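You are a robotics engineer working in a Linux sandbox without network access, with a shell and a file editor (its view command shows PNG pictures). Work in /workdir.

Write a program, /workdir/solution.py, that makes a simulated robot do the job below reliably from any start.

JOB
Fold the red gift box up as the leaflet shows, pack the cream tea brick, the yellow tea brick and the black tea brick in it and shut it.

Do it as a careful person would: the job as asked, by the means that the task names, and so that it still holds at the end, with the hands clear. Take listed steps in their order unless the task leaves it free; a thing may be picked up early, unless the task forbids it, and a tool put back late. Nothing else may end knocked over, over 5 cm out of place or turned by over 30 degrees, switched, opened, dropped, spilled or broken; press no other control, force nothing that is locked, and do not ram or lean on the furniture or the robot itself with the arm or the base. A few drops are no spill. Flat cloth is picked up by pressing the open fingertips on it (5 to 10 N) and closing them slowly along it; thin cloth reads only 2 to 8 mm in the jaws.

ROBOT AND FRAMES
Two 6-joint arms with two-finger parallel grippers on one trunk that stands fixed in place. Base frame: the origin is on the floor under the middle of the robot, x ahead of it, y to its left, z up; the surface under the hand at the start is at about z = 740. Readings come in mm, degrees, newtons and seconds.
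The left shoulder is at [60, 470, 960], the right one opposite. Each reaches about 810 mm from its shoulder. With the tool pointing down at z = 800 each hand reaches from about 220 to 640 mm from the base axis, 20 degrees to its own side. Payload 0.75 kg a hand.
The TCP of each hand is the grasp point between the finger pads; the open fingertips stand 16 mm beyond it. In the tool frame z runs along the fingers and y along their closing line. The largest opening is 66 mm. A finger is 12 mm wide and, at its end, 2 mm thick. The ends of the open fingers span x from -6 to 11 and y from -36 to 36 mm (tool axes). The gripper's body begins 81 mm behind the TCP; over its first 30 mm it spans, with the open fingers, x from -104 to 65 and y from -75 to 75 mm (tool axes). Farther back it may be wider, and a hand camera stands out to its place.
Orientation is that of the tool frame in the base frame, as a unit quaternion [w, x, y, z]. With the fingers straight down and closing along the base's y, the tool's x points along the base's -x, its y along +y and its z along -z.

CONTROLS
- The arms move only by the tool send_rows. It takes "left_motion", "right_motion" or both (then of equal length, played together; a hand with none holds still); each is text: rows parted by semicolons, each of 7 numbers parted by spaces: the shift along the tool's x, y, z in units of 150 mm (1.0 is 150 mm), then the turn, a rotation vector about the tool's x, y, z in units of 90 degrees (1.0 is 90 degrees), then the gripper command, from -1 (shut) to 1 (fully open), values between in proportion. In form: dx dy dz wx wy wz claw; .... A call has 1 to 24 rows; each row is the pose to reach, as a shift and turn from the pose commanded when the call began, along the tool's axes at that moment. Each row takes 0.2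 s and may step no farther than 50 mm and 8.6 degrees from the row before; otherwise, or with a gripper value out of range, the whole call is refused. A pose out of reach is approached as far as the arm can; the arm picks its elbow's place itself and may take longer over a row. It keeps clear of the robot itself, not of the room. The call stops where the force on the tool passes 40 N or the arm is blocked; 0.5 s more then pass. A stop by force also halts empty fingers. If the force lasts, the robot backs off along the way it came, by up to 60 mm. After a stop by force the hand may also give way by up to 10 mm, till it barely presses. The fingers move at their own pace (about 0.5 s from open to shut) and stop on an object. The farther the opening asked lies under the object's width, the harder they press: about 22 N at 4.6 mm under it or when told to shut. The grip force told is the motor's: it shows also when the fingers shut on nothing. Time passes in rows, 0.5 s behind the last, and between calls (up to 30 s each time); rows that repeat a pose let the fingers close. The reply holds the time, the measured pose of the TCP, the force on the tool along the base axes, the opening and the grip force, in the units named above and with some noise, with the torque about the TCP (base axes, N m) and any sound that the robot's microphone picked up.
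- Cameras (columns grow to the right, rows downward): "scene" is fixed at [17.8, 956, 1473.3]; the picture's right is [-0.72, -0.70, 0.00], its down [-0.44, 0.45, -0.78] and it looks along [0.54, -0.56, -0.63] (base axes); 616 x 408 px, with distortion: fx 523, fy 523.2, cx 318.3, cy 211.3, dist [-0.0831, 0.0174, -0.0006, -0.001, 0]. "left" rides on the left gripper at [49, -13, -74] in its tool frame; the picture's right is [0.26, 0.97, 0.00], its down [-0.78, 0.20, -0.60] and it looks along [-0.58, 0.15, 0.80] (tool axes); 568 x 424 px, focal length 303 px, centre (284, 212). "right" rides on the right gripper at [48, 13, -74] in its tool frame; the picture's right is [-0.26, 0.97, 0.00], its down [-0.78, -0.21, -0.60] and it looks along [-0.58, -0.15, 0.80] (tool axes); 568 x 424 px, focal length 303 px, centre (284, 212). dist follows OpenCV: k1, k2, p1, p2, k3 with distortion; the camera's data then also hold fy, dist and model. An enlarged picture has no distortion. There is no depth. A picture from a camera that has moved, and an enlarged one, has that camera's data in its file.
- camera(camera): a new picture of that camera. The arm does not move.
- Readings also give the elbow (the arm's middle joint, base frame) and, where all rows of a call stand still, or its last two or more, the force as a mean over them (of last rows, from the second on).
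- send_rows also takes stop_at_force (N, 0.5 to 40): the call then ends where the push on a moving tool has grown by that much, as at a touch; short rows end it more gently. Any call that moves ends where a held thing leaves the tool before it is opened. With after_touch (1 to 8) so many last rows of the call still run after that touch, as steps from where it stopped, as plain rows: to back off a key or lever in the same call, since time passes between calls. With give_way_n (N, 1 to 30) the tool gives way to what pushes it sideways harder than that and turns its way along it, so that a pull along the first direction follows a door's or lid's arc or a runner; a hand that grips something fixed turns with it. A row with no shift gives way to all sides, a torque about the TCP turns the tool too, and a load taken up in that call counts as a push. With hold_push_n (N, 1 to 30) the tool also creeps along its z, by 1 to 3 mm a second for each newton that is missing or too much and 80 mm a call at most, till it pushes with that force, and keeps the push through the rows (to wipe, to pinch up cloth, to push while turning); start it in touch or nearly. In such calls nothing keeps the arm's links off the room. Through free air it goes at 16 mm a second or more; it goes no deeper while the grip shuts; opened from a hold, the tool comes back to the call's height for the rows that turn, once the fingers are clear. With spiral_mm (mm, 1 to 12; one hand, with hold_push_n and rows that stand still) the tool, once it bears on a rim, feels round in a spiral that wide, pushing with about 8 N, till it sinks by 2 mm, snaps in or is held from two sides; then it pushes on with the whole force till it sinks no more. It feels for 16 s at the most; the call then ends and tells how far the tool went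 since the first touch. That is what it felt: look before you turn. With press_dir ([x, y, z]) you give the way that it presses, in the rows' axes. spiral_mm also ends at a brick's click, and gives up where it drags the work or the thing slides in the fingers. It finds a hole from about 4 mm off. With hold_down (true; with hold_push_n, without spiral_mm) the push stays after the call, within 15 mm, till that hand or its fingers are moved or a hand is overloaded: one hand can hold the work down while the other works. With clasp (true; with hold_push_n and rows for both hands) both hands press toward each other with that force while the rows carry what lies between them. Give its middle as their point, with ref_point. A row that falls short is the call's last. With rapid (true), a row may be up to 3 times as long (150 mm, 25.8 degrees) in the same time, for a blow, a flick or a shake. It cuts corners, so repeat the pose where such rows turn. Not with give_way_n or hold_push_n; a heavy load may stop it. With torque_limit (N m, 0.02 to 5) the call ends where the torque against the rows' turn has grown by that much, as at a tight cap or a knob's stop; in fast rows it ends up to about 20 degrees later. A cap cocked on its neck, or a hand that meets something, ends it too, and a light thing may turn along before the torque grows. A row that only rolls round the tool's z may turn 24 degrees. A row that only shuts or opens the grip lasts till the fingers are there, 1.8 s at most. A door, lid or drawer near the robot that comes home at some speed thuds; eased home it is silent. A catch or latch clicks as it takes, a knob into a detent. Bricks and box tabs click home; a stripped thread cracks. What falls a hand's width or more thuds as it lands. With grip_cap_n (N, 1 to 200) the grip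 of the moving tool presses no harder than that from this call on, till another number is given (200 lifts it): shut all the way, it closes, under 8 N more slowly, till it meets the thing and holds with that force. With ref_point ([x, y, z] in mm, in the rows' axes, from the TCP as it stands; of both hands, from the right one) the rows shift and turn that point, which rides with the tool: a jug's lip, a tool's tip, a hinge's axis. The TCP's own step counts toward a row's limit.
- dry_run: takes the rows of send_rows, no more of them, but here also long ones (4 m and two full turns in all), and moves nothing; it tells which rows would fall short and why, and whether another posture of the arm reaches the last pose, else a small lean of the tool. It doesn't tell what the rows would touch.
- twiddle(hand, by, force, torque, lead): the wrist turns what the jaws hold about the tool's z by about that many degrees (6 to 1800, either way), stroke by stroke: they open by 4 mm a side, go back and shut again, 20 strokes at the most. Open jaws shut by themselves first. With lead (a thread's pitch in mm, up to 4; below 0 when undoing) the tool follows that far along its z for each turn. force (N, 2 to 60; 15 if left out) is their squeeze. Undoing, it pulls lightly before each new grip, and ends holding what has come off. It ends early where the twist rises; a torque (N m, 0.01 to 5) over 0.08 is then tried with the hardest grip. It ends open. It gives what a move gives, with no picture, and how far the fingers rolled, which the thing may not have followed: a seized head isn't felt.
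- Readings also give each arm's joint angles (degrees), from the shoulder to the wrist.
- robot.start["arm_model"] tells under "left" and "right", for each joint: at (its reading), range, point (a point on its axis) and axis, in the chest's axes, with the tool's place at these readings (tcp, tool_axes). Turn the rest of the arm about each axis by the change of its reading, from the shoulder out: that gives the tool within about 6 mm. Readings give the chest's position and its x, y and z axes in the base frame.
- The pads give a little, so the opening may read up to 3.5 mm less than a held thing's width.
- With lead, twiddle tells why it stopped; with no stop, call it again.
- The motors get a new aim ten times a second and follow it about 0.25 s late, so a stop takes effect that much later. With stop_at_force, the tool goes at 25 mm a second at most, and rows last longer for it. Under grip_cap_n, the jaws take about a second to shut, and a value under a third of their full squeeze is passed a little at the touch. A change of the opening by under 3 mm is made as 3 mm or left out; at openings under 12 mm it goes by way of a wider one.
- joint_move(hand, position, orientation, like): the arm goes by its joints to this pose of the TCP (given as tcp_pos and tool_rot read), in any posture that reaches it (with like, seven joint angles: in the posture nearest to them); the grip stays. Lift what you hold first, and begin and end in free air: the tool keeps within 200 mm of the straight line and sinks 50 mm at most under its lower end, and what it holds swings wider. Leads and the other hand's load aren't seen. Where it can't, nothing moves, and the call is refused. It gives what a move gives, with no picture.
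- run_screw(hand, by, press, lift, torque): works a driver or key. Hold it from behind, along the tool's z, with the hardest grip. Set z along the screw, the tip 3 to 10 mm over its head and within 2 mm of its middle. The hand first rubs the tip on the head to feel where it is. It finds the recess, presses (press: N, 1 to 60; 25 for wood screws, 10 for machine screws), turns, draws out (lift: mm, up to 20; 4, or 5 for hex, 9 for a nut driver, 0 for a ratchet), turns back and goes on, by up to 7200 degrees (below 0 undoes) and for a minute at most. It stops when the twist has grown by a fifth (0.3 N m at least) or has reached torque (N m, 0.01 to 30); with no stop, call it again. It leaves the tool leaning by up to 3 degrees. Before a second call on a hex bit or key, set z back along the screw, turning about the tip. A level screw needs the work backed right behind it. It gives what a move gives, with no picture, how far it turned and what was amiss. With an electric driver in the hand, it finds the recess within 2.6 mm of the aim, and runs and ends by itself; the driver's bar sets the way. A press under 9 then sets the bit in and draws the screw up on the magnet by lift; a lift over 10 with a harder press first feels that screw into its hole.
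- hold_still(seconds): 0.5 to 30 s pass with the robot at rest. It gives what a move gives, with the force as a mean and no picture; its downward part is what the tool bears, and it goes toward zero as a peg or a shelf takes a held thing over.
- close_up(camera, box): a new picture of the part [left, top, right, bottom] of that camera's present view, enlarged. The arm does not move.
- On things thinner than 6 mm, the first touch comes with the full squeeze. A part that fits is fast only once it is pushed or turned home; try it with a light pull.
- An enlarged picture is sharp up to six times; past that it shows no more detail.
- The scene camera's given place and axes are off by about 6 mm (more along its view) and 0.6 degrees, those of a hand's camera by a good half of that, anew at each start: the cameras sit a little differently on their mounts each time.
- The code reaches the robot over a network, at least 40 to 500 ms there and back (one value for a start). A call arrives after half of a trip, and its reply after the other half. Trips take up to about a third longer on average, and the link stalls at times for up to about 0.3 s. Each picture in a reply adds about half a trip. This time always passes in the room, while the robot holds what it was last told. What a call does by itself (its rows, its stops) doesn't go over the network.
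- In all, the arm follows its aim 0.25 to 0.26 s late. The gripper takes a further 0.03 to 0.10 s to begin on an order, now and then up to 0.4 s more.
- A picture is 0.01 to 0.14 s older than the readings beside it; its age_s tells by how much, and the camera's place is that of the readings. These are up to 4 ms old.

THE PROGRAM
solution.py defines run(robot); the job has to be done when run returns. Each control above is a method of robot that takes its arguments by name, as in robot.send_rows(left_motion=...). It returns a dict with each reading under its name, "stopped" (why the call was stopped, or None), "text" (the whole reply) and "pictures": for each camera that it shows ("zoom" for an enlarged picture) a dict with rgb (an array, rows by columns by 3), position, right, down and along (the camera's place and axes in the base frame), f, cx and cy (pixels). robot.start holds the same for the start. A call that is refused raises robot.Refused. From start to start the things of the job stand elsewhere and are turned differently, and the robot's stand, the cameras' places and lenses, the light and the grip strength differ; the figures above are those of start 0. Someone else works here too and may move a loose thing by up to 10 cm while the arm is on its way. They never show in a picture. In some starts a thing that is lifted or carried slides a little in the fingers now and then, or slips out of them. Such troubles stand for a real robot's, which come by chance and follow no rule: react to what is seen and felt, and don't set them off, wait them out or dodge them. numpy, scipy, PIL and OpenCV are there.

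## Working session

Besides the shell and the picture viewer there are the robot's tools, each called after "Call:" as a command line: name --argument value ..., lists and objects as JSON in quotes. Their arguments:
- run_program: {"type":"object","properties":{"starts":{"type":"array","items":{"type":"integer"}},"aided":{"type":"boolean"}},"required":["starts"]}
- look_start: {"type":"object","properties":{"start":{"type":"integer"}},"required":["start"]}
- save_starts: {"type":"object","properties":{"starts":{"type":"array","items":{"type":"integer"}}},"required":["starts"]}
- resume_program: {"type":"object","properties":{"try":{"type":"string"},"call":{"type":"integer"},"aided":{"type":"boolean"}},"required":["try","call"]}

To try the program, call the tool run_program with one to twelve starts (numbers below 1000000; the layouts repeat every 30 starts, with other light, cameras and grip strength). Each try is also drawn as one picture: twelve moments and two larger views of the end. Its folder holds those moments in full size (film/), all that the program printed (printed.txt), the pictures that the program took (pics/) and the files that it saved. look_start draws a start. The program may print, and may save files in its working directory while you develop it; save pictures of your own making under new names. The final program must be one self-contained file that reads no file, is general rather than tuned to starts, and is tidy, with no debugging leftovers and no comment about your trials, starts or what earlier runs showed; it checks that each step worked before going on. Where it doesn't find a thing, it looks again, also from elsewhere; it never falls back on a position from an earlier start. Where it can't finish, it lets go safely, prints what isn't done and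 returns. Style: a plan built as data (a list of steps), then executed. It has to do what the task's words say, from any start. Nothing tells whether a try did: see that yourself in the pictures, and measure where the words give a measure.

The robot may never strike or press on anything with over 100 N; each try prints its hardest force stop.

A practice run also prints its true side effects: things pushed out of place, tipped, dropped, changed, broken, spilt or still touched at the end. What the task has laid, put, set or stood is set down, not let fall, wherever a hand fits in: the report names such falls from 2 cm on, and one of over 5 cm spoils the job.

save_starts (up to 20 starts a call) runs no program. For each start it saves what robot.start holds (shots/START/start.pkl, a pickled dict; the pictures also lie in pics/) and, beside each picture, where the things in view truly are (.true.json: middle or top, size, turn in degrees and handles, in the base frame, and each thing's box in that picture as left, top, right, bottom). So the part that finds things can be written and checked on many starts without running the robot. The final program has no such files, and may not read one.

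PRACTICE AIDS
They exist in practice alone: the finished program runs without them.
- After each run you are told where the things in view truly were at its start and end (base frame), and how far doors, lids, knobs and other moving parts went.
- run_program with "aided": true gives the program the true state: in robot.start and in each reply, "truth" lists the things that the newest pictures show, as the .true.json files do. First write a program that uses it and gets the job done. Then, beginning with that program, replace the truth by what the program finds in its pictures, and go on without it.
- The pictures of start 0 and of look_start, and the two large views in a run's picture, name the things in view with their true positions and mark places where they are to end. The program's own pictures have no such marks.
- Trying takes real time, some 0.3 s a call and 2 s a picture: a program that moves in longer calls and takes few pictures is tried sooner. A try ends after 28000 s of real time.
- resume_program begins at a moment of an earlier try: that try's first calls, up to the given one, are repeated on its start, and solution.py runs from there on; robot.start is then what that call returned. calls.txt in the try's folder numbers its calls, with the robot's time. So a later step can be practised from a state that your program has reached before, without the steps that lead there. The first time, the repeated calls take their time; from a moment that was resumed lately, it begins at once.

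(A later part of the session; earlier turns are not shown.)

Call:
run_program --starts '[20,21,22,23,24]'

```text
start 20: the program ran to its end; ended at 1712 s after 903 calls; force stops 0; side effects: none; picture: runs/089_start20/film.png
truly, at the start (base frame, mm): red gift box middle [442.0, 213.0, 741.0], turned -76.0 degrees; tea brick middle [473.0, -125.0, 749.0], turned 6.0 degrees; red gift box inside top [444.0, 214.0, 743.0], turned -76.0 degrees; tea brick middle [388.0, -179.0, 749.0], turned -164.0 degrees; tea brick middle [567.0, -118.0, 749.0], turned 17.0 degrees; red gift box front wall middle [361.0, 192.0, 741.0], turned to -0.0 degrees (shut 90.0, open 0.0); red gift box wall top middle [336.0, 186.0, 741.0], turned to -0.0 degrees (shut 90.0, open 0.0); red gift box inner wall middle [311.0, 179.0, 741.0], turned to -0.0 degrees (shut 90.0, open 0.0); red gift box right front ear middle [389.0, 71.0, 741.0], turned to -0.0 degrees (shut 90.0, open 0.0); red gift box right side middle [473.0, 93.0, 741.0], turned to 0.0 degrees (shut 90.0, open 0.0); red gift box left front ear middle [327.0, 312.0, 741.0], turned to -0.0 degrees (shut 90.0, open 0.0); red gift box left side middle [411.0, 333.0, 741.0], turned to 0.0 degrees (shut 90.0, open 0.0); red gift box back wall middle [524.0, 234.0, 741.0], turned to -0.0 degrees (shut 90.0, open 0.0); red gift box right back ear middle [554.0, 114.0, 741.0], turned to 0.0 degrees (shut 90.0, open 0.0); red gift box left back ear middle [493.0, 354.0, 741.0], turned to 0.0 degrees (shut 90.0, open 0.0); red gift box lid middle [600.0, 254.0, 741.0], turned to -0.0 degrees (shut 90.0, open 0.0)
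truly, at the end (base frame, mm): red gift box middle [403.0, -69.0, 741.0], turned 1.0 degrees; red gift box wall top middle [404.0, -127.0, 787.0], turned to 86.1 degrees (shut 90.0, open 0.0); red gift box left lid wing middle [306.0, -66.0, 770.0], turned to 92.3 degrees (shut 90.0, open 0.0); red gift box left side middle [301.0, -71.0, 764.0], turned to 89.2 degrees (shut 90.0, open 0.0); red gift box front wall middle [404.0, -131.0, 764.0], turned to 89.4 degrees (shut 90.0, open 0.0); red gift box lid flap middle [403.0, -119.0, 767.0], turned to 86.3 degrees (shut 90.0, open 0.0); red gift box inner wall middle [404.0, -124.0, 765.0], turned to 93.0 degrees (shut 90.0, open 0.0); red gift box lid middle [402.0, -62.0, 786.0], turned to 93.2 degrees (shut 90.0, open 0.0); red gift box back wall middle [402.0, -6.0, 764.0], turned to 87.2 degrees (shut 90.0, open 0.0); red gift box right side middle [504.0, -67.0, 764.0], turned to 90.0 degrees (shut 90.0, open 0.0)
truly, parts that move: red gift box front wall turns from 90 (shut) to 0 (open) degrees: -0 at the start, -0 to 90.7 on the way, 89.4 at the end; red gift box wall top turns from 90 (shut) to 0 (open) degrees: -0 at the start, -0 to 98.1 on the way, 86.1 at the end; red gift box inner wall turns from 90 (shut) to 0 (open) degrees: -0 at the start, -0 to 109.9 on the way, 93 at the end; red gift box right front ear turns from 90 (shut) to 0 (open) degrees: -0 at the start, -41.1 to 137 on the way, 89.6 at the end; red gift box right side turns from 90 (shut) to 0 (open) degrees: 0 at the start, -0.4 to 150.6 on the way, 90 at the end; red gift box left front ear turns from 90 (shut) to 0 (open) degrees: -0 at the start, -32 to 124.2 on the way, 89.6 at the end; red gift box left side turns from 90 (shut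) to 0 (open) degrees: 0 at the start, -2.5 to 148.2 on the way, 89.2 at the end; red gift box back wall turns from 90 (shut) to 0 (open) degrees: -0 at the start, -1.7 to 91 on the way, 87.2 at the end
fold the right wing up: the check shows it not done
The box is folded, packed and shut.

start 21: the program ran to its end; ended at 1677 s after 889 calls; force stops 0; side effects: none; picture: runs/089_start21/film.png
truly, at the start (base frame, mm): red gift box middle [374.0, 186.0, 741.0], turned -10.0 degrees; tea brick middle [493.0, -177.0, 749.0], turned -2.0 degrees; red gift box inside top [375.0, 188.0, 743.0], turned -10.0 degrees; tea brick middle [249.0, -62.0, 749.0], turned -91.0 degrees; tea brick middle [433.0, -80.0, 749.0], turned 2.0 degrees; red gift box front wall middle [359.0, 103.0, 741.0], turned to -0.0 degrees (shut 90.0, open 0.0); red gift box back wall middle [390.0, 269.0, 741.0], turned to -0.0 degrees (shut 90.0, open 0.0); red gift box wall top middle [354.0, 78.0, 741.0], turned to -0.0 degrees (shut 90.0, open 0.0); red gift box right side middle [497.0, 164.0, 741.0], turned to 0.0 degrees (shut 90.0, open 0.0); red gift box left side middle [252.0, 209.0, 741.0], turned to 0.0 degrees (shut 90.0, open 0.0); red gift box inner wall middle [350.0, 53.0, 741.0], turned to -0.0 degrees (shut 90.0, open 0.0); red gift box right front ear middle [481.0, 78.0, 741.0], turned to -0.0 degrees (shut 90.0, open 0.0); red gift box right back ear middle [511.0, 246.0, 741.0], turned to 0.0 degrees (shut 90.0, open 0.0); red gift box left front ear middle [237.0, 123.0, 741.0], turned to -0.0 degrees (shut 90.0, open 0.0); red gift box left back ear middle [268.0, 291.0, 741.0], turned to 0.0 degrees (shut 90.0, open 0.0); red gift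 box lid middle [404.0, 347.0, 741.0], turned to -0.0 degrees (shut 90.0, open 0.0)
truly, at the end (base frame, mm): red gift box middle [402.0, -80.0, 741.0], turned 2.0 degrees; red gift box wall top middle [403.0, -138.0, 787.0], turned to 88.2 degrees (shut 90.0, open 0.0); red gift box left lid wing middle [304.0, -78.0, 770.0], turned to 89.5 degrees (shut 90.0, open 0.0); red gift box left side middle [300.0, -83.0, 764.0], turned to 90.8 degrees (shut 90.0, open 0.0); red gift box lid flap middle [403.0, -130.0, 768.0], turned to 86.6 degrees (shut 90.0, open 0.0); red gift box front wall middle [403.0, -142.0, 764.0], turned to 89.3 degrees (shut 90.0, open 0.0); red gift box inner wall middle [403.0, -134.0, 765.0], turned to 90.9 degrees (shut 90.0, open 0.0); red gift box lid middle [401.0, -73.0, 786.0], turned to 92.9 degrees (shut 90.0, open 0.0); red gift box back wall middle [400.0, -17.0, 764.0], turned to 87.2 degrees (shut 90.0, open 0.0); red gift box right side middle [502.0, -77.0, 764.0], turned to 91.3 degrees (shut 90.0, open 0.0); leaflet middle [716.0, 475.0, 873.0], turned -83.0 degrees
truly, parts that move: red gift box front wall turns from 90 (shut) to 0 (open) degrees: -0 at the start, -0 to 90.6 on the way, 89.3 at the end; red gift box back wall turns from 90 (shut) to 0 (open) degrees: -0 at the start, -1.4 to 91 on the way, 87.2 at the end; red gift box wall top turns from 90 (shut) to 0 (open) degrees: -0 at the start, -0 to 98.3 on the way, 88.2 at the end; red gift box right side turns from 90 (shut) to 0 (open) degrees: 0 at the start, -1.1 to 149.8 on the way, 91.3 at the end; red gift box left side turns from 90 (shut) to 0 (open) degrees: 0 at the start, -1.6 to 148.9 on the way, 90.8 at the end; red gift box inner wall turns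 from 90 (shut) to 0 (open) degrees: -0 at the start, -0 to 111 on the way, 90.9 at the end; red gift box right front ear turns from 90 (shut) to 0 (open) degrees: -0 at the start, -39.1 to 137.3 on the way, 89.6 at the end; red gift box right back ear turns from 90 (shut) to 0 (open) degrees: 0 at the start, -39.1 to 172 on the way, 89.4 at the end
The box is folded, packed and shut.

start 22: the program ran to its end; ended at 1817 s after 858 calls; force stops 0; side effects: none; picture: runs/089_start22/film.png
truly, at the start (base frame, mm): red gift box middle [422.0, 183.0, 741.0], turned -21.0 degrees; tea brick middle [403.0, -113.0, 749.0], turned 37.0 degrees; red gift box inside top [422.0, 184.0, 743.0], turned -21.0 degrees; tea brick middle [255.0, -137.0, 749.0], turned -111.0 degrees; tea brick middle [545.0, -61.0, 749.0], turned -109.0 degrees; red gift box front wall middle [392.0, 104.0, 741.0], turned to -0.0 degrees (shut 90.0, open 0.0); red gift box left side middle [305.0, 226.0, 741.0], turned to 0.0 degrees (shut 90.0, open 0.0); red gift box wall top middle [383.0, 79.0, 741.0], turned to -0.0 degrees (shut 90.0, open 0.0); red gift box left front ear middle [275.0, 145.0, 741.0], turned to -0.0 degrees (shut 90.0, open 0.0); red gift box back wall middle [451.0, 261.0, 741.0], turned to -0.0 degrees (shut 90.0, open 0.0); red gift box inner wall middle [374.0, 56.0, 741.0], turned to -0.0 degrees (shut 90.0, open 0.0); red gift box left back ear middle [335.0, 304.0, 741.0], turned to 0.0 degrees (shut 90.0, open 0.0); red gift box right side middle [538.0, 139.0, 741.0], turned to 0.0 degrees (shut 90.0, open 0.0); red gift box right front ear middle [507.0, 58.0, 741.0], turned to -0.0 degrees (shut 90.0, open 0.0); red gift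 box lid middle [479.0, 335.0, 741.0], turned to -0.0 degrees (shut 90.0, open 0.0); red gift box right back ear middle [567.0, 217.0, 741.0], turned to 0.0 degrees (shut 90.0, open 0.0)
truly, at the end (base frame, mm): red gift box middle [394.0, -80.0, 741.0], turned 0.0 degrees; red gift box wall top middle [394.0, -139.0, 787.0], turned to 88.6 degrees (shut 90.0, open 0.0); red gift box left lid wing middle [297.0, -77.0, 769.0], turned to 92.6 degrees (shut 90.0, open 0.0); red gift box left side middle [292.0, -81.0, 764.0], turned to 90.9 degrees (shut 90.0, open 0.0); red gift box front wall middle [394.0, -142.0, 764.0], turned to 89.3 degrees (shut 90.0, open 0.0); red gift box lid flap middle [394.0, -131.0, 767.0], turned to 86.2 degrees (shut 90.0, open 0.0); red gift box inner wall middle [394.0, -135.0, 765.0], turned to 90.5 degrees (shut 90.0, open 0.0); red gift box lid middle [394.0, -73.0, 786.0], turned to 93.3 degrees (shut 90.0, open 0.0); red gift box back wall middle [393.0, -18.0, 764.0], turned to 87.2 degrees (shut 90.0, open 0.0); red gift box right side middle [495.0, -80.0, 764.0], turned to 91.4 degrees (shut 90.0, open 0.0); leaflet middle [730.0, 504.0, 873.0], turned -89.0 degrees
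truly, parts that move: red gift box front wall turns from 90 (shut) to 0 (open) degrees: -0 at the start, -0 to 90.6 on the way, 89.3 at the end; red gift box left side turns from 90 (shut) to 0 (open) degrees: 0 at the start, -2.2 to 157.3 on the way, 90.9 at the end; red gift box wall top turns from 90 (shut) to 0 (open) degrees: -0 at the start, -0 to 98.4 on the way, 88.6 at the end; red gift box left front ear turns from 90 (shut) to 0 (open) degrees: -0 at the start, -65.7 to 135.7 on the way, 89.6 at the end; red gift box back wall turns from 90 (shut) to 0 (open) degrees: -0 at the start, -2 to 90.8 on the way, 87.2 at the end; red gift box inner wall turns from 90 (shut) to 0 (open) degrees: -0 at the start, -0 to 110.2 on the way, 90.5 at the end; red gift box left back ear turns from 90 (shut) to 0 (open) degrees: 0 at the start, -65.7 to 172 on the way, 89.4 at the end; red gift box right side turns from 90 (shut) to 0 (open) degrees: 0 at the start, -0.2 to 153.1 on the way, 91.4 at the end
The box is folded, packed and shut.

start 23: the program ran to its end; ended at 1426 s after 754 calls; force stops 0; side effects: none; picture: runs/089_start23/film.png
truly, at the start (base frame, mm): red gift box middle [358.0, 207.0, 741.0], turned -119.0 degrees; tea brick middle [258.0, -114.0, 749.0], turned 5.0 degrees; red gift box inside top [360.0, 206.0, 743.0], turned -119.0 degrees; tea brick middle [436.0, -95.0, 749.0], turned -9.0 degrees; tea brick middle [349.0, -39.0, 749.0], turned 77.0 degrees; red gift box front wall middle [285.0, 248.0, 741.0], turned to -0.0 degrees (shut 90.0, open 0.0); red gift box back wall middle [432.0, 167.0, 741.0], turned to -0.0 degrees (shut 90.0, open 0.0); red gift box wall top middle [262.0, 260.0, 741.0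], turned to -0.0 degrees (shut 90.0, open 0.0); red gift box left side middle [418.0, 316.0, 741.0], turned to 0.0 degrees (shut 90.0, open 0.0); red gift box right side middle [299.0, 98.0, 741.0], turned to 0.0 degrees (shut 90.0, open 0.0); red gift box inner wall middle [240.0, 272.0, 741.0], turned to -0.0 degrees (shut 90.0, open 0.0); red gift box left front ear middle [342.0, 358.0, 741.0], turned to -0.0 degrees (shut 90.0, open 0.0); red gift box left back ear middle [491.0, 276.0, 741.0], turned to 0.0 degrees (shut 90.0, open 0.0); red gift box right front ear middle [223.0, 140.0, 741.0], turned to -0.0 degrees (shut 90.0, open 0.0); red gift box right back ear middle [372.0, 58.0, 741.0], turned to 0.0 degrees (shut 90.0, open 0.0); red gift box lid middle [502.0, 129.0, 741.0], turned to -0.0 degrees (shut 90.0, open 0.0)
truly, at the end (base frame, mm): red gift box middle [342.0, -376.0, 752.0], turned -24.0 degrees; tea brick middle [490.0, -275.0, 749.0], turned 0.0 degrees; red gift box inside top [342.0, -375.0, 754.0], turned -24.0 degrees; red gift box inner wall middle [310.0, -451.0, 793.0], turned to 62.0 degrees (shut 90.0, open 0.0); red gift box wall top middle [303.0, -466.0, 776.0], turned to 41.3 degrees (shut 90.0, open 0.0); red gift box right front ear middle [386.0, -469.0, 768.0], turned to 77.6 degrees (shut 90.0, open 0.0); red gift box front wall middle [310.0, -449.0, 759.0], turned to 43.6 degrees (shut 90.0, open 0.0); red gift box right back ear middle [437.0, -361.0, 781.0], turned to 95.0 degrees (shut 90.0, open 0.0); red gift box left back ear middle [292.0, -295.0, 788.0], turned to 91.6 degrees (shut 90.0, open 0.0); red gift box right side middle [437.0, -421.0, 770.0], turned to 81.2 degrees (shut 90.0, open 0.0); red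 gift box left side middle [246.0, -336.0, 779.0], turned to 81.5 degrees (shut 90.0, open 0.0); red gift box back wall middle [376.0, -300.0, 761.0], turned to -1.5 degrees (shut 90.0, open 0.0); red gift box lid middle [408.0, -228.0, 766.0], turned to -1.6 degrees (shut 90.0, open 0.0); lid core middle [305.0, -630.0, 758.0], turned -84.0 degrees; red gift box right lid wing middle [513.0, -271.0, 762.0], turned to 0.5 degrees (shut 90.0, open 0.0); red gift box left lid wing middle [306.0, -179.0, 771.0], turned to 0.1 degrees (shut 90.0, open 0.0)
truly, parts that move: red gift box front wall turns from 90 (shut) to 0 (open) degrees: -0 at the start, -0.1 to 91.1 on the way, 43.6 at the end; red gift box back wall turns from 90 (shut) to 0 (open) degrees: -0 at the start, -1.5 to 2.3 on the way, -1.5 at the end; red gift box wall top turns from 90 (shut) to 0 (open) degrees: -0 at the start, -0 to 98.5 on the way, 41.3 at the end; red gift box left side turns from 90 (shut) to 0 (open) degrees: 0 at the start, -0.7 to 150.1 on the way, 81.5 at the end; red gift box right side turns from 90 (shut) to 0 (open) degrees: 0 at the start, -0.8 to 148.9 on the way, 81.2 at the end; red gift box inner wall turns from 90 (shut) to 0 (open) degrees: -0 at the start, -0 to 123.9 on the way, 62 at the end; red gift box left front ear turns from 90 (shut) to 0 (open) degrees: -0 at the start, -40 to 137 on the way, 77.9 at the end; red gift box left back ear turns from 90 (shut) to 0 (open) degrees: 0 at the start, -39.9 to 172 on the way, 91.6 at the end
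lay the second brick aside: the right hand does not hold what it should (opening 0 mm)
lock the front wall: the right hand does not hold what it should (opening 22 mm)
the right hand could not back off: the right hand does not reach [412. -14. 832.]
lock the front wall: the red box is nowhere in sight
lock the front wall: the red box is nowhere in sight
lock the front wall: the red box is nowhere in sight
lock the front wall: the red box is nowhere in sight
lock the front wall: the red box is nowhere in sight
Not done: lock the front wall; start the lid; fold the left wing up; fold the right wing up; fold the flap up; raise the back wall; pack the cream brick; pack the yellow brick; pack the black brick; check the bricks; tuck the lid in; press the lid flush

start 24: the program ran to its end; ended at 618 s after 357 calls; force stops 0; side effects: none; picture: runs/089_start24/film.png
truly, at the start (base frame, mm): red gift box middle [286.0, 60.0, 741.0], turned 11.0 degrees; tea brick middle [237.0, -207.0, 749.0], turned 102.0 degrees; red gift box inside top [285.0, 62.0, 743.0], turned 11.0 degrees; tea brick middle [277.0, -349.0, 749.0], turned -170.0 degrees; tea brick middle [522.0, -161.0, 749.0], turned 47.0 degrees; red gift box front wall middle [302.0, -22.0, 741.0], turned to -0.0 degrees (shut 90.0, open 0.0); samples carton middle [705.0, -360.0, 815.0], turned -87.0 degrees; red gift box wall top middle [307.0, -48.0, 741.0], turned to -0.0 degrees (shut 90.0, open 0.0); red gift box inner wall middle [312.0, -73.0, 741.0], turned to -0.0 degrees (shut 90.0, open 0.0); red gift box back wall middle [269.0, 143.0, 741.0], turned to -0.0 degrees (shut 90.0, open 0.0); red gift box left front ear middle [181.0, -49.0, 741.0], turned to -0.0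 degrees (shut 90.0, open 0.0); red gift box right side middle [407.0, 84.0, 741.0], turned to 0.0 degrees (shut 90.0, open 0.0); red gift box right front ear middle [424.0, -1.0, 741.0], turned to -0.0 degrees (shut 90.0, open 0.0); red gift box right back ear middle [391.0, 166.0, 741.0], turned to 0.0 degrees (shut 90.0, open 0.0); red gift box lid middle [254.0, 221.0, 741.0], turned to -0.0 degrees (shut 90.0, open 0.0); red gift box right lid wing middle [365.0, 245.0, 741.0], turned to 0.0 degrees (shut 90.0, open 0.0)
truly, at the end (base frame, mm): red gift box middle [286.0, 60.0, 741.0], turned 11.0 degrees; tea brick middle [237.0, -207.0, 749.0], turned 102.0 degrees; red gift box inside top [285.0, 62.0, 743.0], turned 11.0 degrees; tea brick middle [277.0, -349.0, 749.0], turned -170.0 degrees; tea brick middle [522.0, -161.0, 749.0], turned 47.0 degrees; red gift box right front ear middle [424.0, -1.0, 741.0], turned to -0.0 degrees (shut 90.0, open 0.0); red gift box right side middle [407.0, 84.0, 741.0], turned to 0.0 degrees (shut 90.0, open 0.0); red gift box inner wall middle [312.0, -73.0, 741.0], turned to -0.0 degrees (shut 90.0, open 0.0); red gift box wall top middle [307.0, -48.0, 741.0], turned to -0.0 degrees (shut 90.0, open 0.0); red gift box front wall middle [302.0, -22.0, 741.0], turned to -0.0 degrees (shut 90.0, open 0.0); red gift box lid flap middle [240.0, 294.0, 741.0], turned to 0.0 degrees (shut 90.0, open 0.0); red gift box right lid wing middle [365.0, 245.0, 741.0], turned to 0.0 degrees (shut 90.0, open 0.0); red gift box right back ear middle [391.0, 166.0, 741.0], turned to 0.0 degrees (shut 90.0, open 0.0); leaflet middle [636.0, 344.0, 873.0], turned -79.0 degrees; red gift box lid middle [254.0, 221.0, 741.0], turned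 to -0.0 degrees (shut 90.0, open 0.0); samples carton middle [705.0, -360.0, 815.0], turned -87.0 degrees
truly, parts that move: red gift box front wall turns from 90 (shut) to 0 (open) degrees: -0 at the start, -0 to -0 on the way, -0 at the end; red gift box wall top turns from 90 (shut) to 0 (open) degrees: -0 at the start, -0 to -0 on the way, -0 at the end; red gift box inner wall turns from 90 (shut) to 0 (open) degrees: -0 at the start, -0 to -0 on the way, -0 at the end; red gift box back wall turns from 90 (shut) to 0 (open) degrees: -0 at the start, -0 to -0 on the way, -0 at the end; red gift box left front ear turns from 90 (shut) to 0 (open) degrees: -0 at the start, -0 to -0 on the way, -0 at the end; red gift box right side turns from 90 (shut) to 0 (open) degrees: 0 at the start, 0 to 0 on the way, 0 at the end; red gift box right front ear turns from 90 (shut) to 0 (open) degrees: -0 at the start, -0 to -0 on the way, -0 at the end; red gift box right back ear turns from 90 (shut) to 0 (open) degrees: 0 at the start, 0 to 0 on the way, 0 at the end
lay the first brick aside: the yellow brick is nowhere in sight
lay the first brick aside: the yellow brick is nowhere in sight
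lay the first brick aside: the yellow brick is nowhere in sight
lay the first brick aside: the yellow brick is nowhere in sight
lay the first brick aside: the yellow brick is nowhere in sight
lay the first brick aside: the yellow brick is nowhere in sight
Not done: lay the first brick aside; lay the second brick aside; lay the third brick aside; calibrate the arms at the work place; start the left side; start the right side; fold the left side up; fold the right side up; turn the left front ear in; turn the left back ear in; square the left back ear; turn the right front ear in; turn the right back ear in; square the right back ear; start the front wall; bend the inner wall; lock the front wall; start the lid; fold the left wing up; fold the right wing up; fold the flap up; raise the back wall; pack the cream brick; pack the yellow brick; pack the black brick; check the bricks; tuck the lid in; press the lid flush
```

```bash
cd /workdir && ls runs | tail -12 && cat runs/089_start23/printed.txt && echo ---- && cat runs/089_start24/printed.txt && ls runs/089_start23 runs/089_start23/film && wc -l src/*.py
```

```text
087_start31
087_start32
087_start33
087_start45
087_start47
088_start34
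088_start42
089_start20
089_start21
089_start22
089_start23
089_start24
lay the second brick aside: the right hand does not hold what it should (opening 0 mm)
lock the front wall: the right hand does not hold what it should (opening 22 mm)
the right hand could not back off: the right hand does not reach [412. -14. 832.]
lock the front wall: the red box is nowhere in sight
lock the front wall: the red box is nowhere in sight
lock the front wall: the red box is nowhere in sight
lock the front wall: the red box is nowhere in sight
lock the front wall: the red box is nowhere in sight
Not done: lock the front wall; start the lid; fold the left wing up; fold the right wing up; fold the flap up; raise the back wall; pack the cream brick; pack the yellow brick; pack the black brick; check the bricks; tuck the lid in; press the lid flush
----
lay the first brick aside: the yellow brick is nowhere in sight
lay the first brick aside: the yellow brick is nowhere in sight
lay the first brick aside: the yellow brick is nowhere in sight
lay the first brick aside: the yellow brick is nowhere in sight
lay the first brick aside: the yellow brick is nowhere in sight
lay the first brick aside: the yellow brick is nowhere in sight
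Not done: lay the first brick aside; lay the second brick aside; lay the third brick aside; calibrate the arms at the work place; start the left side; start the right side; fold the left side up; fold the right side up; turn the left front ear in; turn the left back ear in; square the left back ear; turn the right front ear in; turn the right back ear in; square the right back ear; start the front wall; bend the inner wall; lock the front wall; start the lid; fold the left wing up; fold the right wing up; fold the flap up; raise the back wall; pack the cream brick; pack the yellow brick; pack the black brick; check the bricks; tuck the lid in; press the lid flush
runs/089_start23:
calls.txt
film
film.png
pics
printed.txt
solution.py

runs/089_start23/film:
00_0s.png
01_50s.png
02_113s.png
03_181s.png
04_282s.png
05_439s.png
06_679s.png
07_837s.png
08_1037s.png
09_1179s.png
10_1343s.png
11_1426s.png
   107 src/a_geom.py
    90 src/b_box.py
    64 src/c_view.py
   216 src/d_fit.py
    94 src/e_arm.py
   211 src/f_belief.py
   206 src/g_rig.py
   261 src/h_look.py
   294 src/i_moves.py
   542 src/j_folds.py
   120 src/k_plan.py
   128 src/n_dbg.py
  2333 total
```

```bash
cd /workdir && cat src/g_rig.py src/h_look.py
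```

```text
# ---------------------------------------------------------------- moving

SAG = np.array([0, 0.16, 0.06, 0.6, 0.1, 2.0])              # degrees for each N m of the arm's weight
SOFTNESS = np.array([0.15, 0.2, 0.14, 0.5, 0.2, 2.0])       # degrees for each N m from outside
STICTION = np.array([0.14, 0.45, 0.14, 0.14, 0.22, 0.16])   # degrees by which a joint trails without load
STICTION_LOAD = np.array([0, 0.075, 0.06, 0, 0, 0])
NO_PUSH = np.zeros(3)
NO_CAP = 200

# A true pose of the tool, the opening there (None leaves it) and the force that the fingertips exert.
Way = namedtuple("Way", "pose opening push", defaults=(None, NO_PUSH))


def placed(T, ways):
    return [Way(T @ way.pose, way.opening, T[:3, :3] @ way.push) for way in ways]


def limited(force, most):
    return force * min(1.0, most / (np.linalg.norm(force) + 1e-9))


def pieces(A, B, mm, degrees):
    step = untwist(inv(A) @ B)
    return int(max(np.linalg.norm(step[:3]) / mm, np.linalg.norm(step[3:]) / degrees)) + 1


class Arm:
    """Turns wanted true poses into aims that allow for the arm's errors, sag and friction."""

    def __init__(self, hand, chain, belief, start):
        self.hand, self.chain, self.belief = hand, chain, belief
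        self.note(start)
        self.sent, self.opening = self.q.copy(), FULL_OPENING
        self.aim = None                         # the pose that the robot holds as its command
        self.trend = np.zeros(6)                # which way each joint last moved
        self.pressing = 0.0                     # the force with which it holds the box down

    def note(self, reply):
        hand = self.hand
        self.q = self.chain.inverse(from_reading(reply[hand + "_tcp_pos"], reply[hand + "_tool_rot"]))[0]
        self.joints = list(reply[hand + "_joint angles"])
        self.width = reply[hand + "_gripper_width"]
        self.force = float(np.linalg.norm(reply[hand + "_wrist_force"]))

    @property
    def tool(self):
        return self.belief.tool(self.hand, self.q)

    @property
    def tip(self):
        return apply(self.tool, TIP)

    @property
    def goal(self):
        return self.belief.tool(self.hand, self.sent)

    def hulls(self):
        return self.chain.hulls(self.q + self.belief.joint_error(self.hand, self.q), self.width)

    def room(self, T):
        """By how many degrees the joints stay inside their ranges at this pose."""
        q, room = self.chain.inverse(T)
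        reading = q - self.belief.joint_error(self.hand, q)
        return min(room, self.chain.inverse(self.chain.forward(reading)[0])[1])

    def reading_for(self, T):
        q, room = self.chain.inverse(T)
        if room < -6:
            raise Trouble(f"the {self.hand} hand does not reach {np.round(T[:3, 3])}")
        return q - self.belief.joint_error(self.hand, q)

    def levers(self, q):
        T, points, directions = self.chain.forward(q)
        return np.cross(directions, apply(T, TIP) - points) / 1000

    def stiffness(self):
        """The force (N) that each mm of lag of the fingertips stands for."""
        J = self.levers(self.q)
        return np.linalg.inv(1000 * J.T @ (np.radians(SOFTNESS)[:, None] * J) + 0.1 * np.eye(3))

    def aim_for(self, q, push):
        """The pose to ask for next so that the joints come to this reading and push with this force."""
        load = self.chain.load(q)
        self.trend, self.sent = np.clip(self.trend + (q - self.sent) / 0.06, -1, 1), q
        friction = self.trend * (STICTION + STICTION_LOAD * np.abs(load))
        return self.chain.forward(q - SAG * load + friction + SOFTNESS * (self.levers(q) @ push))[0]

    def track(self, ways, speed):
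        """Rows (reading, opening, push) through these ways, at most `speed` mm apart."""
        start, was, rows = self.goal, self.opening, []
        for way in ways:
            opening = was if way.opening is None else min(way.opening, FULL_OPENING)
            count = pieces(start, way.pose, speed, speed / 3)
            rows += [(self.reading_for(blend(start, way.pose, s)), was + s * (opening - was), way.push)
                     for s in np.arange(1, count + 1) / count]
            start, was = way.pose, opening
        return rows

    def words(self, rows):
        """The text for rows of (aim, opening), which then count as sent."""
        numbers = [np.r_[untwist(inv(self.aim) @ aim) / ([150] * 3 + [90] * 3), min(2 * opening / FULL_OPENING - 1, 1)]
                   for aim, opening in rows]
        self.aim, self.opening = rows[-1]
        return "; ".join(" ".join(f"{value:.6f}" for value in row) for row in numbers)


class Rig:
    """The robot and what is known about it, the box and the bricks."""

    def __init__(self, robot):
        self.robot = robot
        chains = {hand: Chain(hand, robot.start) for hand in HANDS}
        self.belief = Belief(chains)
        self.arms = {hand: Arm(hand, chains[hand], self.belief, robot.start) for hand in HANDS}
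        self.adrift = set(HANDS)                # hands whose command is only known roughly
        self.bricks = {}                        # the pose of each colour's brick as last seen
        self.clicks = 0
        for arm in self.arms.values():
            arm.aim = arm.chain.forward(arm.q)[0]

    def note(self, reply):
        for arm in self.arms.values():
            arm.note(reply)
        self.listen(reply)

    def listen(self, reply):
        self.clicks += sum(line.count("click") for line in reply["text"].splitlines() if line.startswith("heard"))

    def anchor(self, hand):
        """Rows count from the robot's command, which a stop changes; a move by the joints sets it anew."""
        arm = self.arms[hand]
        arm.sent, arm.trend = arm.q.copy(), np.zeros(6)
        aim = arm.aim_for(arm.sent, NO_PUSH)
        x, y, z, w = Rotation.from_matrix(aim[:3, :3]).as_quat().tolist()
        try:
            reply = self.robot.joint_move(hand=hand, position=aim[:3, 3].tolist(), orientation=[w, x, y, z], like=arm.joints)
            self.note(reply)
            done = not reply["stopped"]
        except self.robot.Refused:
            done = False
        arm.aim = aim if done else arm.chain.forward(arm.q)[0]
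        self.adrift = self.adrift - {hand} if done else self.adrift | {hand}

    def send(self, **rows):
        """Sends rows; returns why they were stopped or refused, if they were, and the reply's text."""
        try:
            reply = self.robot.send_rows(**rows)
        except self.robot.Refused as refusal:
            return f"a move was refused: {refusal}", ""
        self.note(reply)
        return reply["stopped"], reply["text"]

    def play(self, tracks, cap=None):
        """Plays the rows of one or both hands together. A stop for something leaving the fingers does not end them."""
        count = max(len(track) for track in tracks.values())
        tracks = {hand: track + track[-1:] * (count - len(track)) for hand, track in tracks.items()}
        rows, last = [], {hand: self.arms[hand].aim for hand in tracks}
        for k in range(count):
            now = {hand: self.arms[hand].aim_for(track[k][0], track[k][2]) for hand, track in tracks.items()}
            parts = max(pieces(last[hand], now[hand], 48, 8) for hand in tracks)
            rows += [(k, {hand: blend(last[hand], now[hand], (j + 1) / parts) for hand in tracks}) for j in range(parts)]
            last = now
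        for first in range(0, len(rows), 20):
            batch = rows[first:first + 20]
            motions = {hand + "_motion": self.arms[hand].words([(aims[hand], track[k][1]) for k, aims in batch])
                       for hand, track in tracks.items()}
            stopped, text = self.send(**motions, **({} if cap is None else {"grip_cap_n": cap}))
            if stopped or "out of reach" in text:
                for hand in HANDS:
                    self.anchor(hand)
                slip = re.search(r"stopped in row (\d+).*left the tool", text)
                if not slip:
                    raise Trouble(stopped or "a hand fell short of its pose")
                k = batch[min(int(slip[1]), len(batch) - 1)][0]
                return self.play({hand: track[k:] for hand, track in tracks.items()})

    def go(self, hand, ways, speed=12.0, cap=None):
        """Moves a hand through ways of the base frame; a hand that holds the box down leans against its push."""
        tracks, holder = {hand: self.arms[hand].track(ways, speed)}, self.arms[OTHER[hand]]
        if holder.pressing and cap is None:
            tracks[holder.hand] = [(holder.sent, holder.opening, limited(-0.6 * push * [1, 1, 0], 0.35 * holder.pressing)
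                                    - holder.pressing * UP) for _, _, push in tracks[hand]]
        self.play(tracks, cap)

    def work(self, hand, ways, **how):
        """The same for ways of the box frame."""
        self.go(hand, placed(self.belief.box, ways), **how)

    def swing(self, hand, goal, opening=None):
        """Goes by the joints to a pose, never lower than the lower end of the way."""
        if hand in self.adrift:
            self.anchor(hand)
        arm = self.arms[hand]
        start, end, rows = arm.sent, arm.reading_for(goal), []
        level = min(apply(arm.goal, TIP)[2], apply(goal, TIP)[2])
        count = int(np.max(np.abs(end - start) / [4.5, 4.5, 4.5, 7, 7, 7.5])) + 2
        for s in np.arange(1, count + 1) / count:
            q = start + (end - start) * (2 * s + 1 - np.cos(np.pi * s)) / 4
            T = self.belief.tool(hand, q)
            raised = shift(max(level - apply(T, TIP)[2], 0) * UP) @ T
            if raised[2, 3] > T[2, 3] + 1 and arm.room(raised) > 0:
                q = arm.reading_for(raised)
            rows.append((q, arm.opening if opening is None else opening, NO_PUSH))
        self.play({hand: rows})


# ---------------------------------------------------------------- looking

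STAND = block((-100, 180), (-600, 600), (800, 840))         # the plate that the arms stand on
WIDE, USUAL, CLOSE = (60, 45, 30, 20, 14, 9, 6, 4, 3), (28, 20, 14, 9, 6, 4, 3), (6, 4, 3)
ENOUGH = 20
SEARCH_SPOTS = [(400, -110), (520, -60), (400, -250), (330, 20), (560, -200), (480, 100), (260, -160), (580, 30)]
CALIBRATION = [(340, 25, 0, 0), (280, 25, 0, 70), (260, 45, 40, 0), (280, 25, 0, -70), (260, 45, -40, 0)]


def viewpoint(arm, target, far, tilt, veer=0.0, roll=0.0):
    """A pose from which the hand's camera sees a target from afar, looking outward from its shoulder."""
    out = bearing(target - arm.chain.shoulder)
    for more in range(12):
        way = out + veer * (1 - more / 11)
        R = rot(heading(way + 90), -min(tilt + 4 * more, 60)) @ axes(-UP, heading(way + 90))
        eye = target - (far + 12 * more) * R[:, 2]
        R = R @ spin(2, roll) @ spin(1, 23)
        T = pose(R, eye - R @ camera_mount(arm.hand)[:3, 3])
        if arm.room(T) > 5:
            return T
    raise Trouble(f"the {arm.hand} hand cannot look at {np.round(target)}")


def stow(rig, hand):
    """Takes a hand out of the other's way."""
    rig.swing(hand, pose(axes(-UP, V), (340, -SIGN[hand] * 420, TABLE + 270)), FULL_OPENING)


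def take(rig, name):
    """A picture in which the arms, their stand and the bricks are marked as hiding what is behind them."""
    reply = rig.robot.camera(camera=name)
    rig.listen(reply)
    view = View(name, reply["pictures"][name])
    hulls = [part for hand, arm in rig.arms.items() for part in arm.hulls()[:2 if hand == name else None]]
    view.hide(rig.belief.camera(view)[0], hulls + [STAND])
    return view


def take_of_box(rig, name):
    view = take(rig, name)
    view.hide(rig.belief.camera(view)[0], [apply(T, block((-23, 23), (-39, 39), (0, 19))) for T in rig.bricks.values()], 2)
    return view


def fit_box(belief, views, reaches):
    """Takes in pictures of the box if they agree with the model; returns by how many rim points they speak for it."""
    before = belief.state
    met, tried = belief.see_box(views, reaches)
    vote = met - 1.5 * (tried - met)
    if vote < ENOUGH:
        belief.state = before
    return vote


def seek_box(belief, views, near, radius):
    """Looks for the box anywhere round a point of the table."""
    before, fits = belief.state, []
    guesses = [T for view in views for T in search_box(view, belief.camera(view)[0], belief.angles, near, radius)]
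    for guess in guesses:
        belief.set_box(guess, 12, 5)
        fits.append((fit_box(belief, views, USUAL), belief.state))
        belief.state = before
    vote, state = max(fits, key=lambda fit: fit[0])
    if vote > 3 * ENOUGH:
        belief.state = state
    return vote > 3 * ENOUGH


def find_box(rig):
    """Looks with the fixed camera, then with the arms out of its way, then with the hands' cameras."""
    belief, middle = rig.belief, np.array([420, 150, rig.belief.table])
    if seek_box(belief, [take_of_box(rig, "scene")], middle, 300):
        return
    for hand in HANDS:
        stow(rig, hand)
    if seek_box(belief, [take_of_box(rig, "scene")], middle, 300):
        return
    for hand, y in (("left", 220), ("left", 60), ("right", 0), ("left", 350)):
        spot = np.array([430, y, belief.table])
        rig.swing(hand, viewpoint(rig.arms[hand], spot, 380, 25))
        found = seek_box(belief, [take_of_box(rig, hand)], spot, 200)
        stow(rig, hand)
        if found:
            return
    raise Trouble("the red box is nowhere in sight")


def calibrate(rig, reaches=USUAL):
    """Each hand in turn looks at the blank in several postures, which shows the errors of its joints."""
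    belief = rig.belief
    for hand in HANDS:
        stow(rig, hand)
    for hand in HANDS:
        good = 0
        for view in CALIBRATION:
            rig.swing(hand, viewpoint(rig.arms[hand], apply(belief.box, MIDDLE), *view))
            good += fit_box(belief, [take_of_box(rig, hand)], reaches) >= ENOUGH
        stow(rig, hand)
        if good < len(CALIBRATION) - 1:
            raise Trouble(f"the pictures of the {hand} hand do not agree")


def get_bearings(rig):
    """From no knowledge: finds how the cameras sit, where the blank lies and how the arms err."""
    rig.belief.forget()
    for hand in HANDS:
        rig.belief.see_fingers(View(hand, rig.robot.start["pictures"][hand]))
    find_box(rig)
    calibrate(rig, WIDE)


def discord(belief, view):
    """The share of a picture that is red where the box is not, or the other way round."""
    camera = inv(belief.box) @ belief.camera(view)[0]
    pixels = np.stack(np.meshgrid(np.arange(6.0, view.width, 12), np.arange(6.0, view.height, 12)), -1)
    rays = np.c_[((pixels - view.centre) / view.f).reshape(-1, 2), np.ones(pixels.size // 2)] @ camera[:3, :3].T
    red = cast(panel_poses(belief.angles), camera[:3, 3], rays)[2].reshape(pixels.shape[:2])
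    return np.mean((red != (view.sample(view.redness, pixels) > RED)) & view.shows(pixels))


def look(rig, hand):
    """A last look from close by, which takes out what is left of the arm's error there."""
    belief, view = rig.belief, take_of_box(rig, hand)
    belief.loosen(hand + " joints", 0.1)
    belief.loosen("box", [1, 1, 0.4, 0, 0, 0])
    belief.loosen_folds(1)
    if fit_box(belief, [view], USUAL[1:]) < ENOUGH and discord(belief, view) > 0.05:
        raise Trouble("the box is not as it was last seen")


def agreement(belief, views, angles):
    """How well the box with these fold angles explains the pictures: each panel's score, and its count of rim points."""
    matches = [match_rim(view, inv(belief.box) @ belief.camera(view)[0], angles, 3) for view in views]
    match = Match(*map(np.concatenate, zip(*matches)))
    counts = match.broad | ~RIM_SLIT[match.index]
    scores = counts * (match.found * np.exp(-0.2 * match.offset ** 2) - 0.4)
    return [np.bincount(RIM_OWNER[match.index], weights, len(PANELS)) for weights in (scores, counts)]


def misfits(belief, views, angles):
    """The folds whose panels are not where these angles put them."""
    return [name for name, score, count in zip(PANELS, *agreement(belief, views, angles))
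            if name in belief.free and score < 0.15 * count - 1.5]


def scan(belief, views, angles, folds):
    """These angles, with these folds and all that do not fit set in turn to where they explain the pictures best."""
    def merit(fold, angle):
        return agreement(belief, views, {**angles, fold: angle})[0].sum() + 8 * (angle == angles[fold])

    angles, todo = dict(angles), set(folds)
    for _ in range(3):
        was, todo = dict(angles), todo | set(misfits(belief, views, angles))
        for fold in (fold for fold in FOLDS if fold in todo):
            angles[fold] = max([angles[fold], *range(-24 * ("ear" in fold), 125, 3)], key=partial(merit, fold))
        if angles == was:
            break
        todo = set()
    return angles


def rough_scan(belief, views, folds):
    """The angles of these folds, sought two at a time, at which the box's shape covers the red of the pictures best."""
    sights = [(view, inv(belief.camera(view)[0]) @ belief.box,
               np.where(view.hidden, 0, np.where(view.redness > RED, 1, -1))[::4, ::4]) for view in views]

    def coverage(angles):
        rings, score = outlines(angles), 0
        for view, to_camera, votes in sights:
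            shape = np.zeros(votes.shape, np.uint8)
            for ring in rings:
                cv2.fillPoly(shape, [np.int32(view.project(apply(to_camera, ring)) * 4)], 1, shift=4)
            score += votes[shape > 0].sum()
        return score

    angles, folds = belief.angles, list(folds)
    for pair in [folds[k:k + 2] for k in range(max(len(folds) - 1, 1))]:
        options = [{**angles, **dict(zip(pair, values))} for values in product(range(0, 121, 6), repeat=len(pair))]
        angles = max(options, key=coverage)
    return {fold: angles[fold] for fold in folds}


def refind(belief, views, folds):
    """Fits the box to pictures: as expected, as last seen or with these folds at other angles; here or at another place."""
    before = belief.state
    guesses = [dict, lambda: {fold: angle for fold, angle in belief.surveyed.items() if abs(angle - belief.angles[fold]) > 5}]
    for moved_away, guess in product((False, True), guesses + [partial(rough_scan, belief, views, folds)] * bool(folds)):
        belief.expect(guess(), 6)
        if seek_box(belief, views, belief.box[:3, 3], 160) if moved_away else fit_box(belief, views, USUAL) > 3 * ENOUGH:
            return True
        belief.state = before
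    return False


def tour(rig, folds):
    """Each hand takes a picture of the whole box and one from higher up of these panels."""
    belief, views = rig.belief, []
    rings = [ring for name, ring in zip(PANELS, outlines(belief.angles)) if name in folds] or [[MIDDLE]]
    for hand in HANDS:
        stow(rig, OTHER[hand])
        belief.loosen(hand + " joints", 0.05)
        for target, far, tilt in ((np.vstack(rings).mean(0), 340, 22), (MIDDLE + 15 * UP, 450, 40)):
            rig.swing(hand, viewpoint(rig.arms[hand], apply(belief.box, target), far, tilt), FULL_OPENING)
            views.append(take_of_box(rig, hand))
    return views


def read_box(belief, views, folds):
    """Fits the box and its fold angles to pictures, starting from what is expected and from what was last seen."""
    belief.loosen("box", [6, 6, 2, 0, 0, 0])
    belief.loosen_folds(3)
    before, fits, folds = belief.state, [], [fold for fold in folds if fold in belief.free]
    if not refind(belief, views, folds):
        return False
    box = belief.box
    for start in (belief.angles, belief.surveyed):
        angles = scan(belief, views, start, folds)
        belief.state = before
        belief.set_box(box, 2, 1)
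        belief.expect({fold: angles[fold] for fold in belief.free
                       if fold in folds or bent(angles, fold) or bent(belief.angles, fold)}, 3)
        belief.see_box(views, CLOSE)
        fits.append((agreement(belief, views, belief.angles)[0].sum(), belief.state))
        if not misfits(belief, views, belief.angles):
            break
    belief.state = max(fits, key=lambda fit: fit[0])[1]
    belief.surveyed = belief.angles
    return True


def survey(rig, folds=()):
    """Both hands step back and look at the box; these folds are sought over their whole range."""
    if not read_box(rig.belief, tour(rig, folds), folds):
        find_box(rig)
        if not read_box(rig.belief, tour(rig, folds), folds):
            raise Trouble("the box does not look as it should")


def spot(rig, plane, radius):
    """Notes where the right hand's camera sees bricks on a plane; returns their colours."""
    view = take(rig, "right")
    found = spot_bricks(view, rig.belief.camera(view)[0], plane, radius)
    rig.bricks.update(found)
    return set(found)


def look_over(rig, middle, far=320):
    stow(rig, "left")
    rig.swing("right", viewpoint(rig.arms["right"], middle, far, 18), FULL_OPENING)
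    return spot(rig, shift(middle), 0.7 * far)


def find_brick(rig, colour):
    """Where a brick lies; if that is not known, the right hand looks over the table from place to place."""
    for far in (320, 240):
        for x, y in SEARCH_SPOTS:
            if colour in rig.bricks or colour in look_over(rig, np.array([x, y, rig.belief.table]), far):
                return rig.bricks[colour]
    raise Trouble(f"the {colour} brick is nowhere in sight")
```

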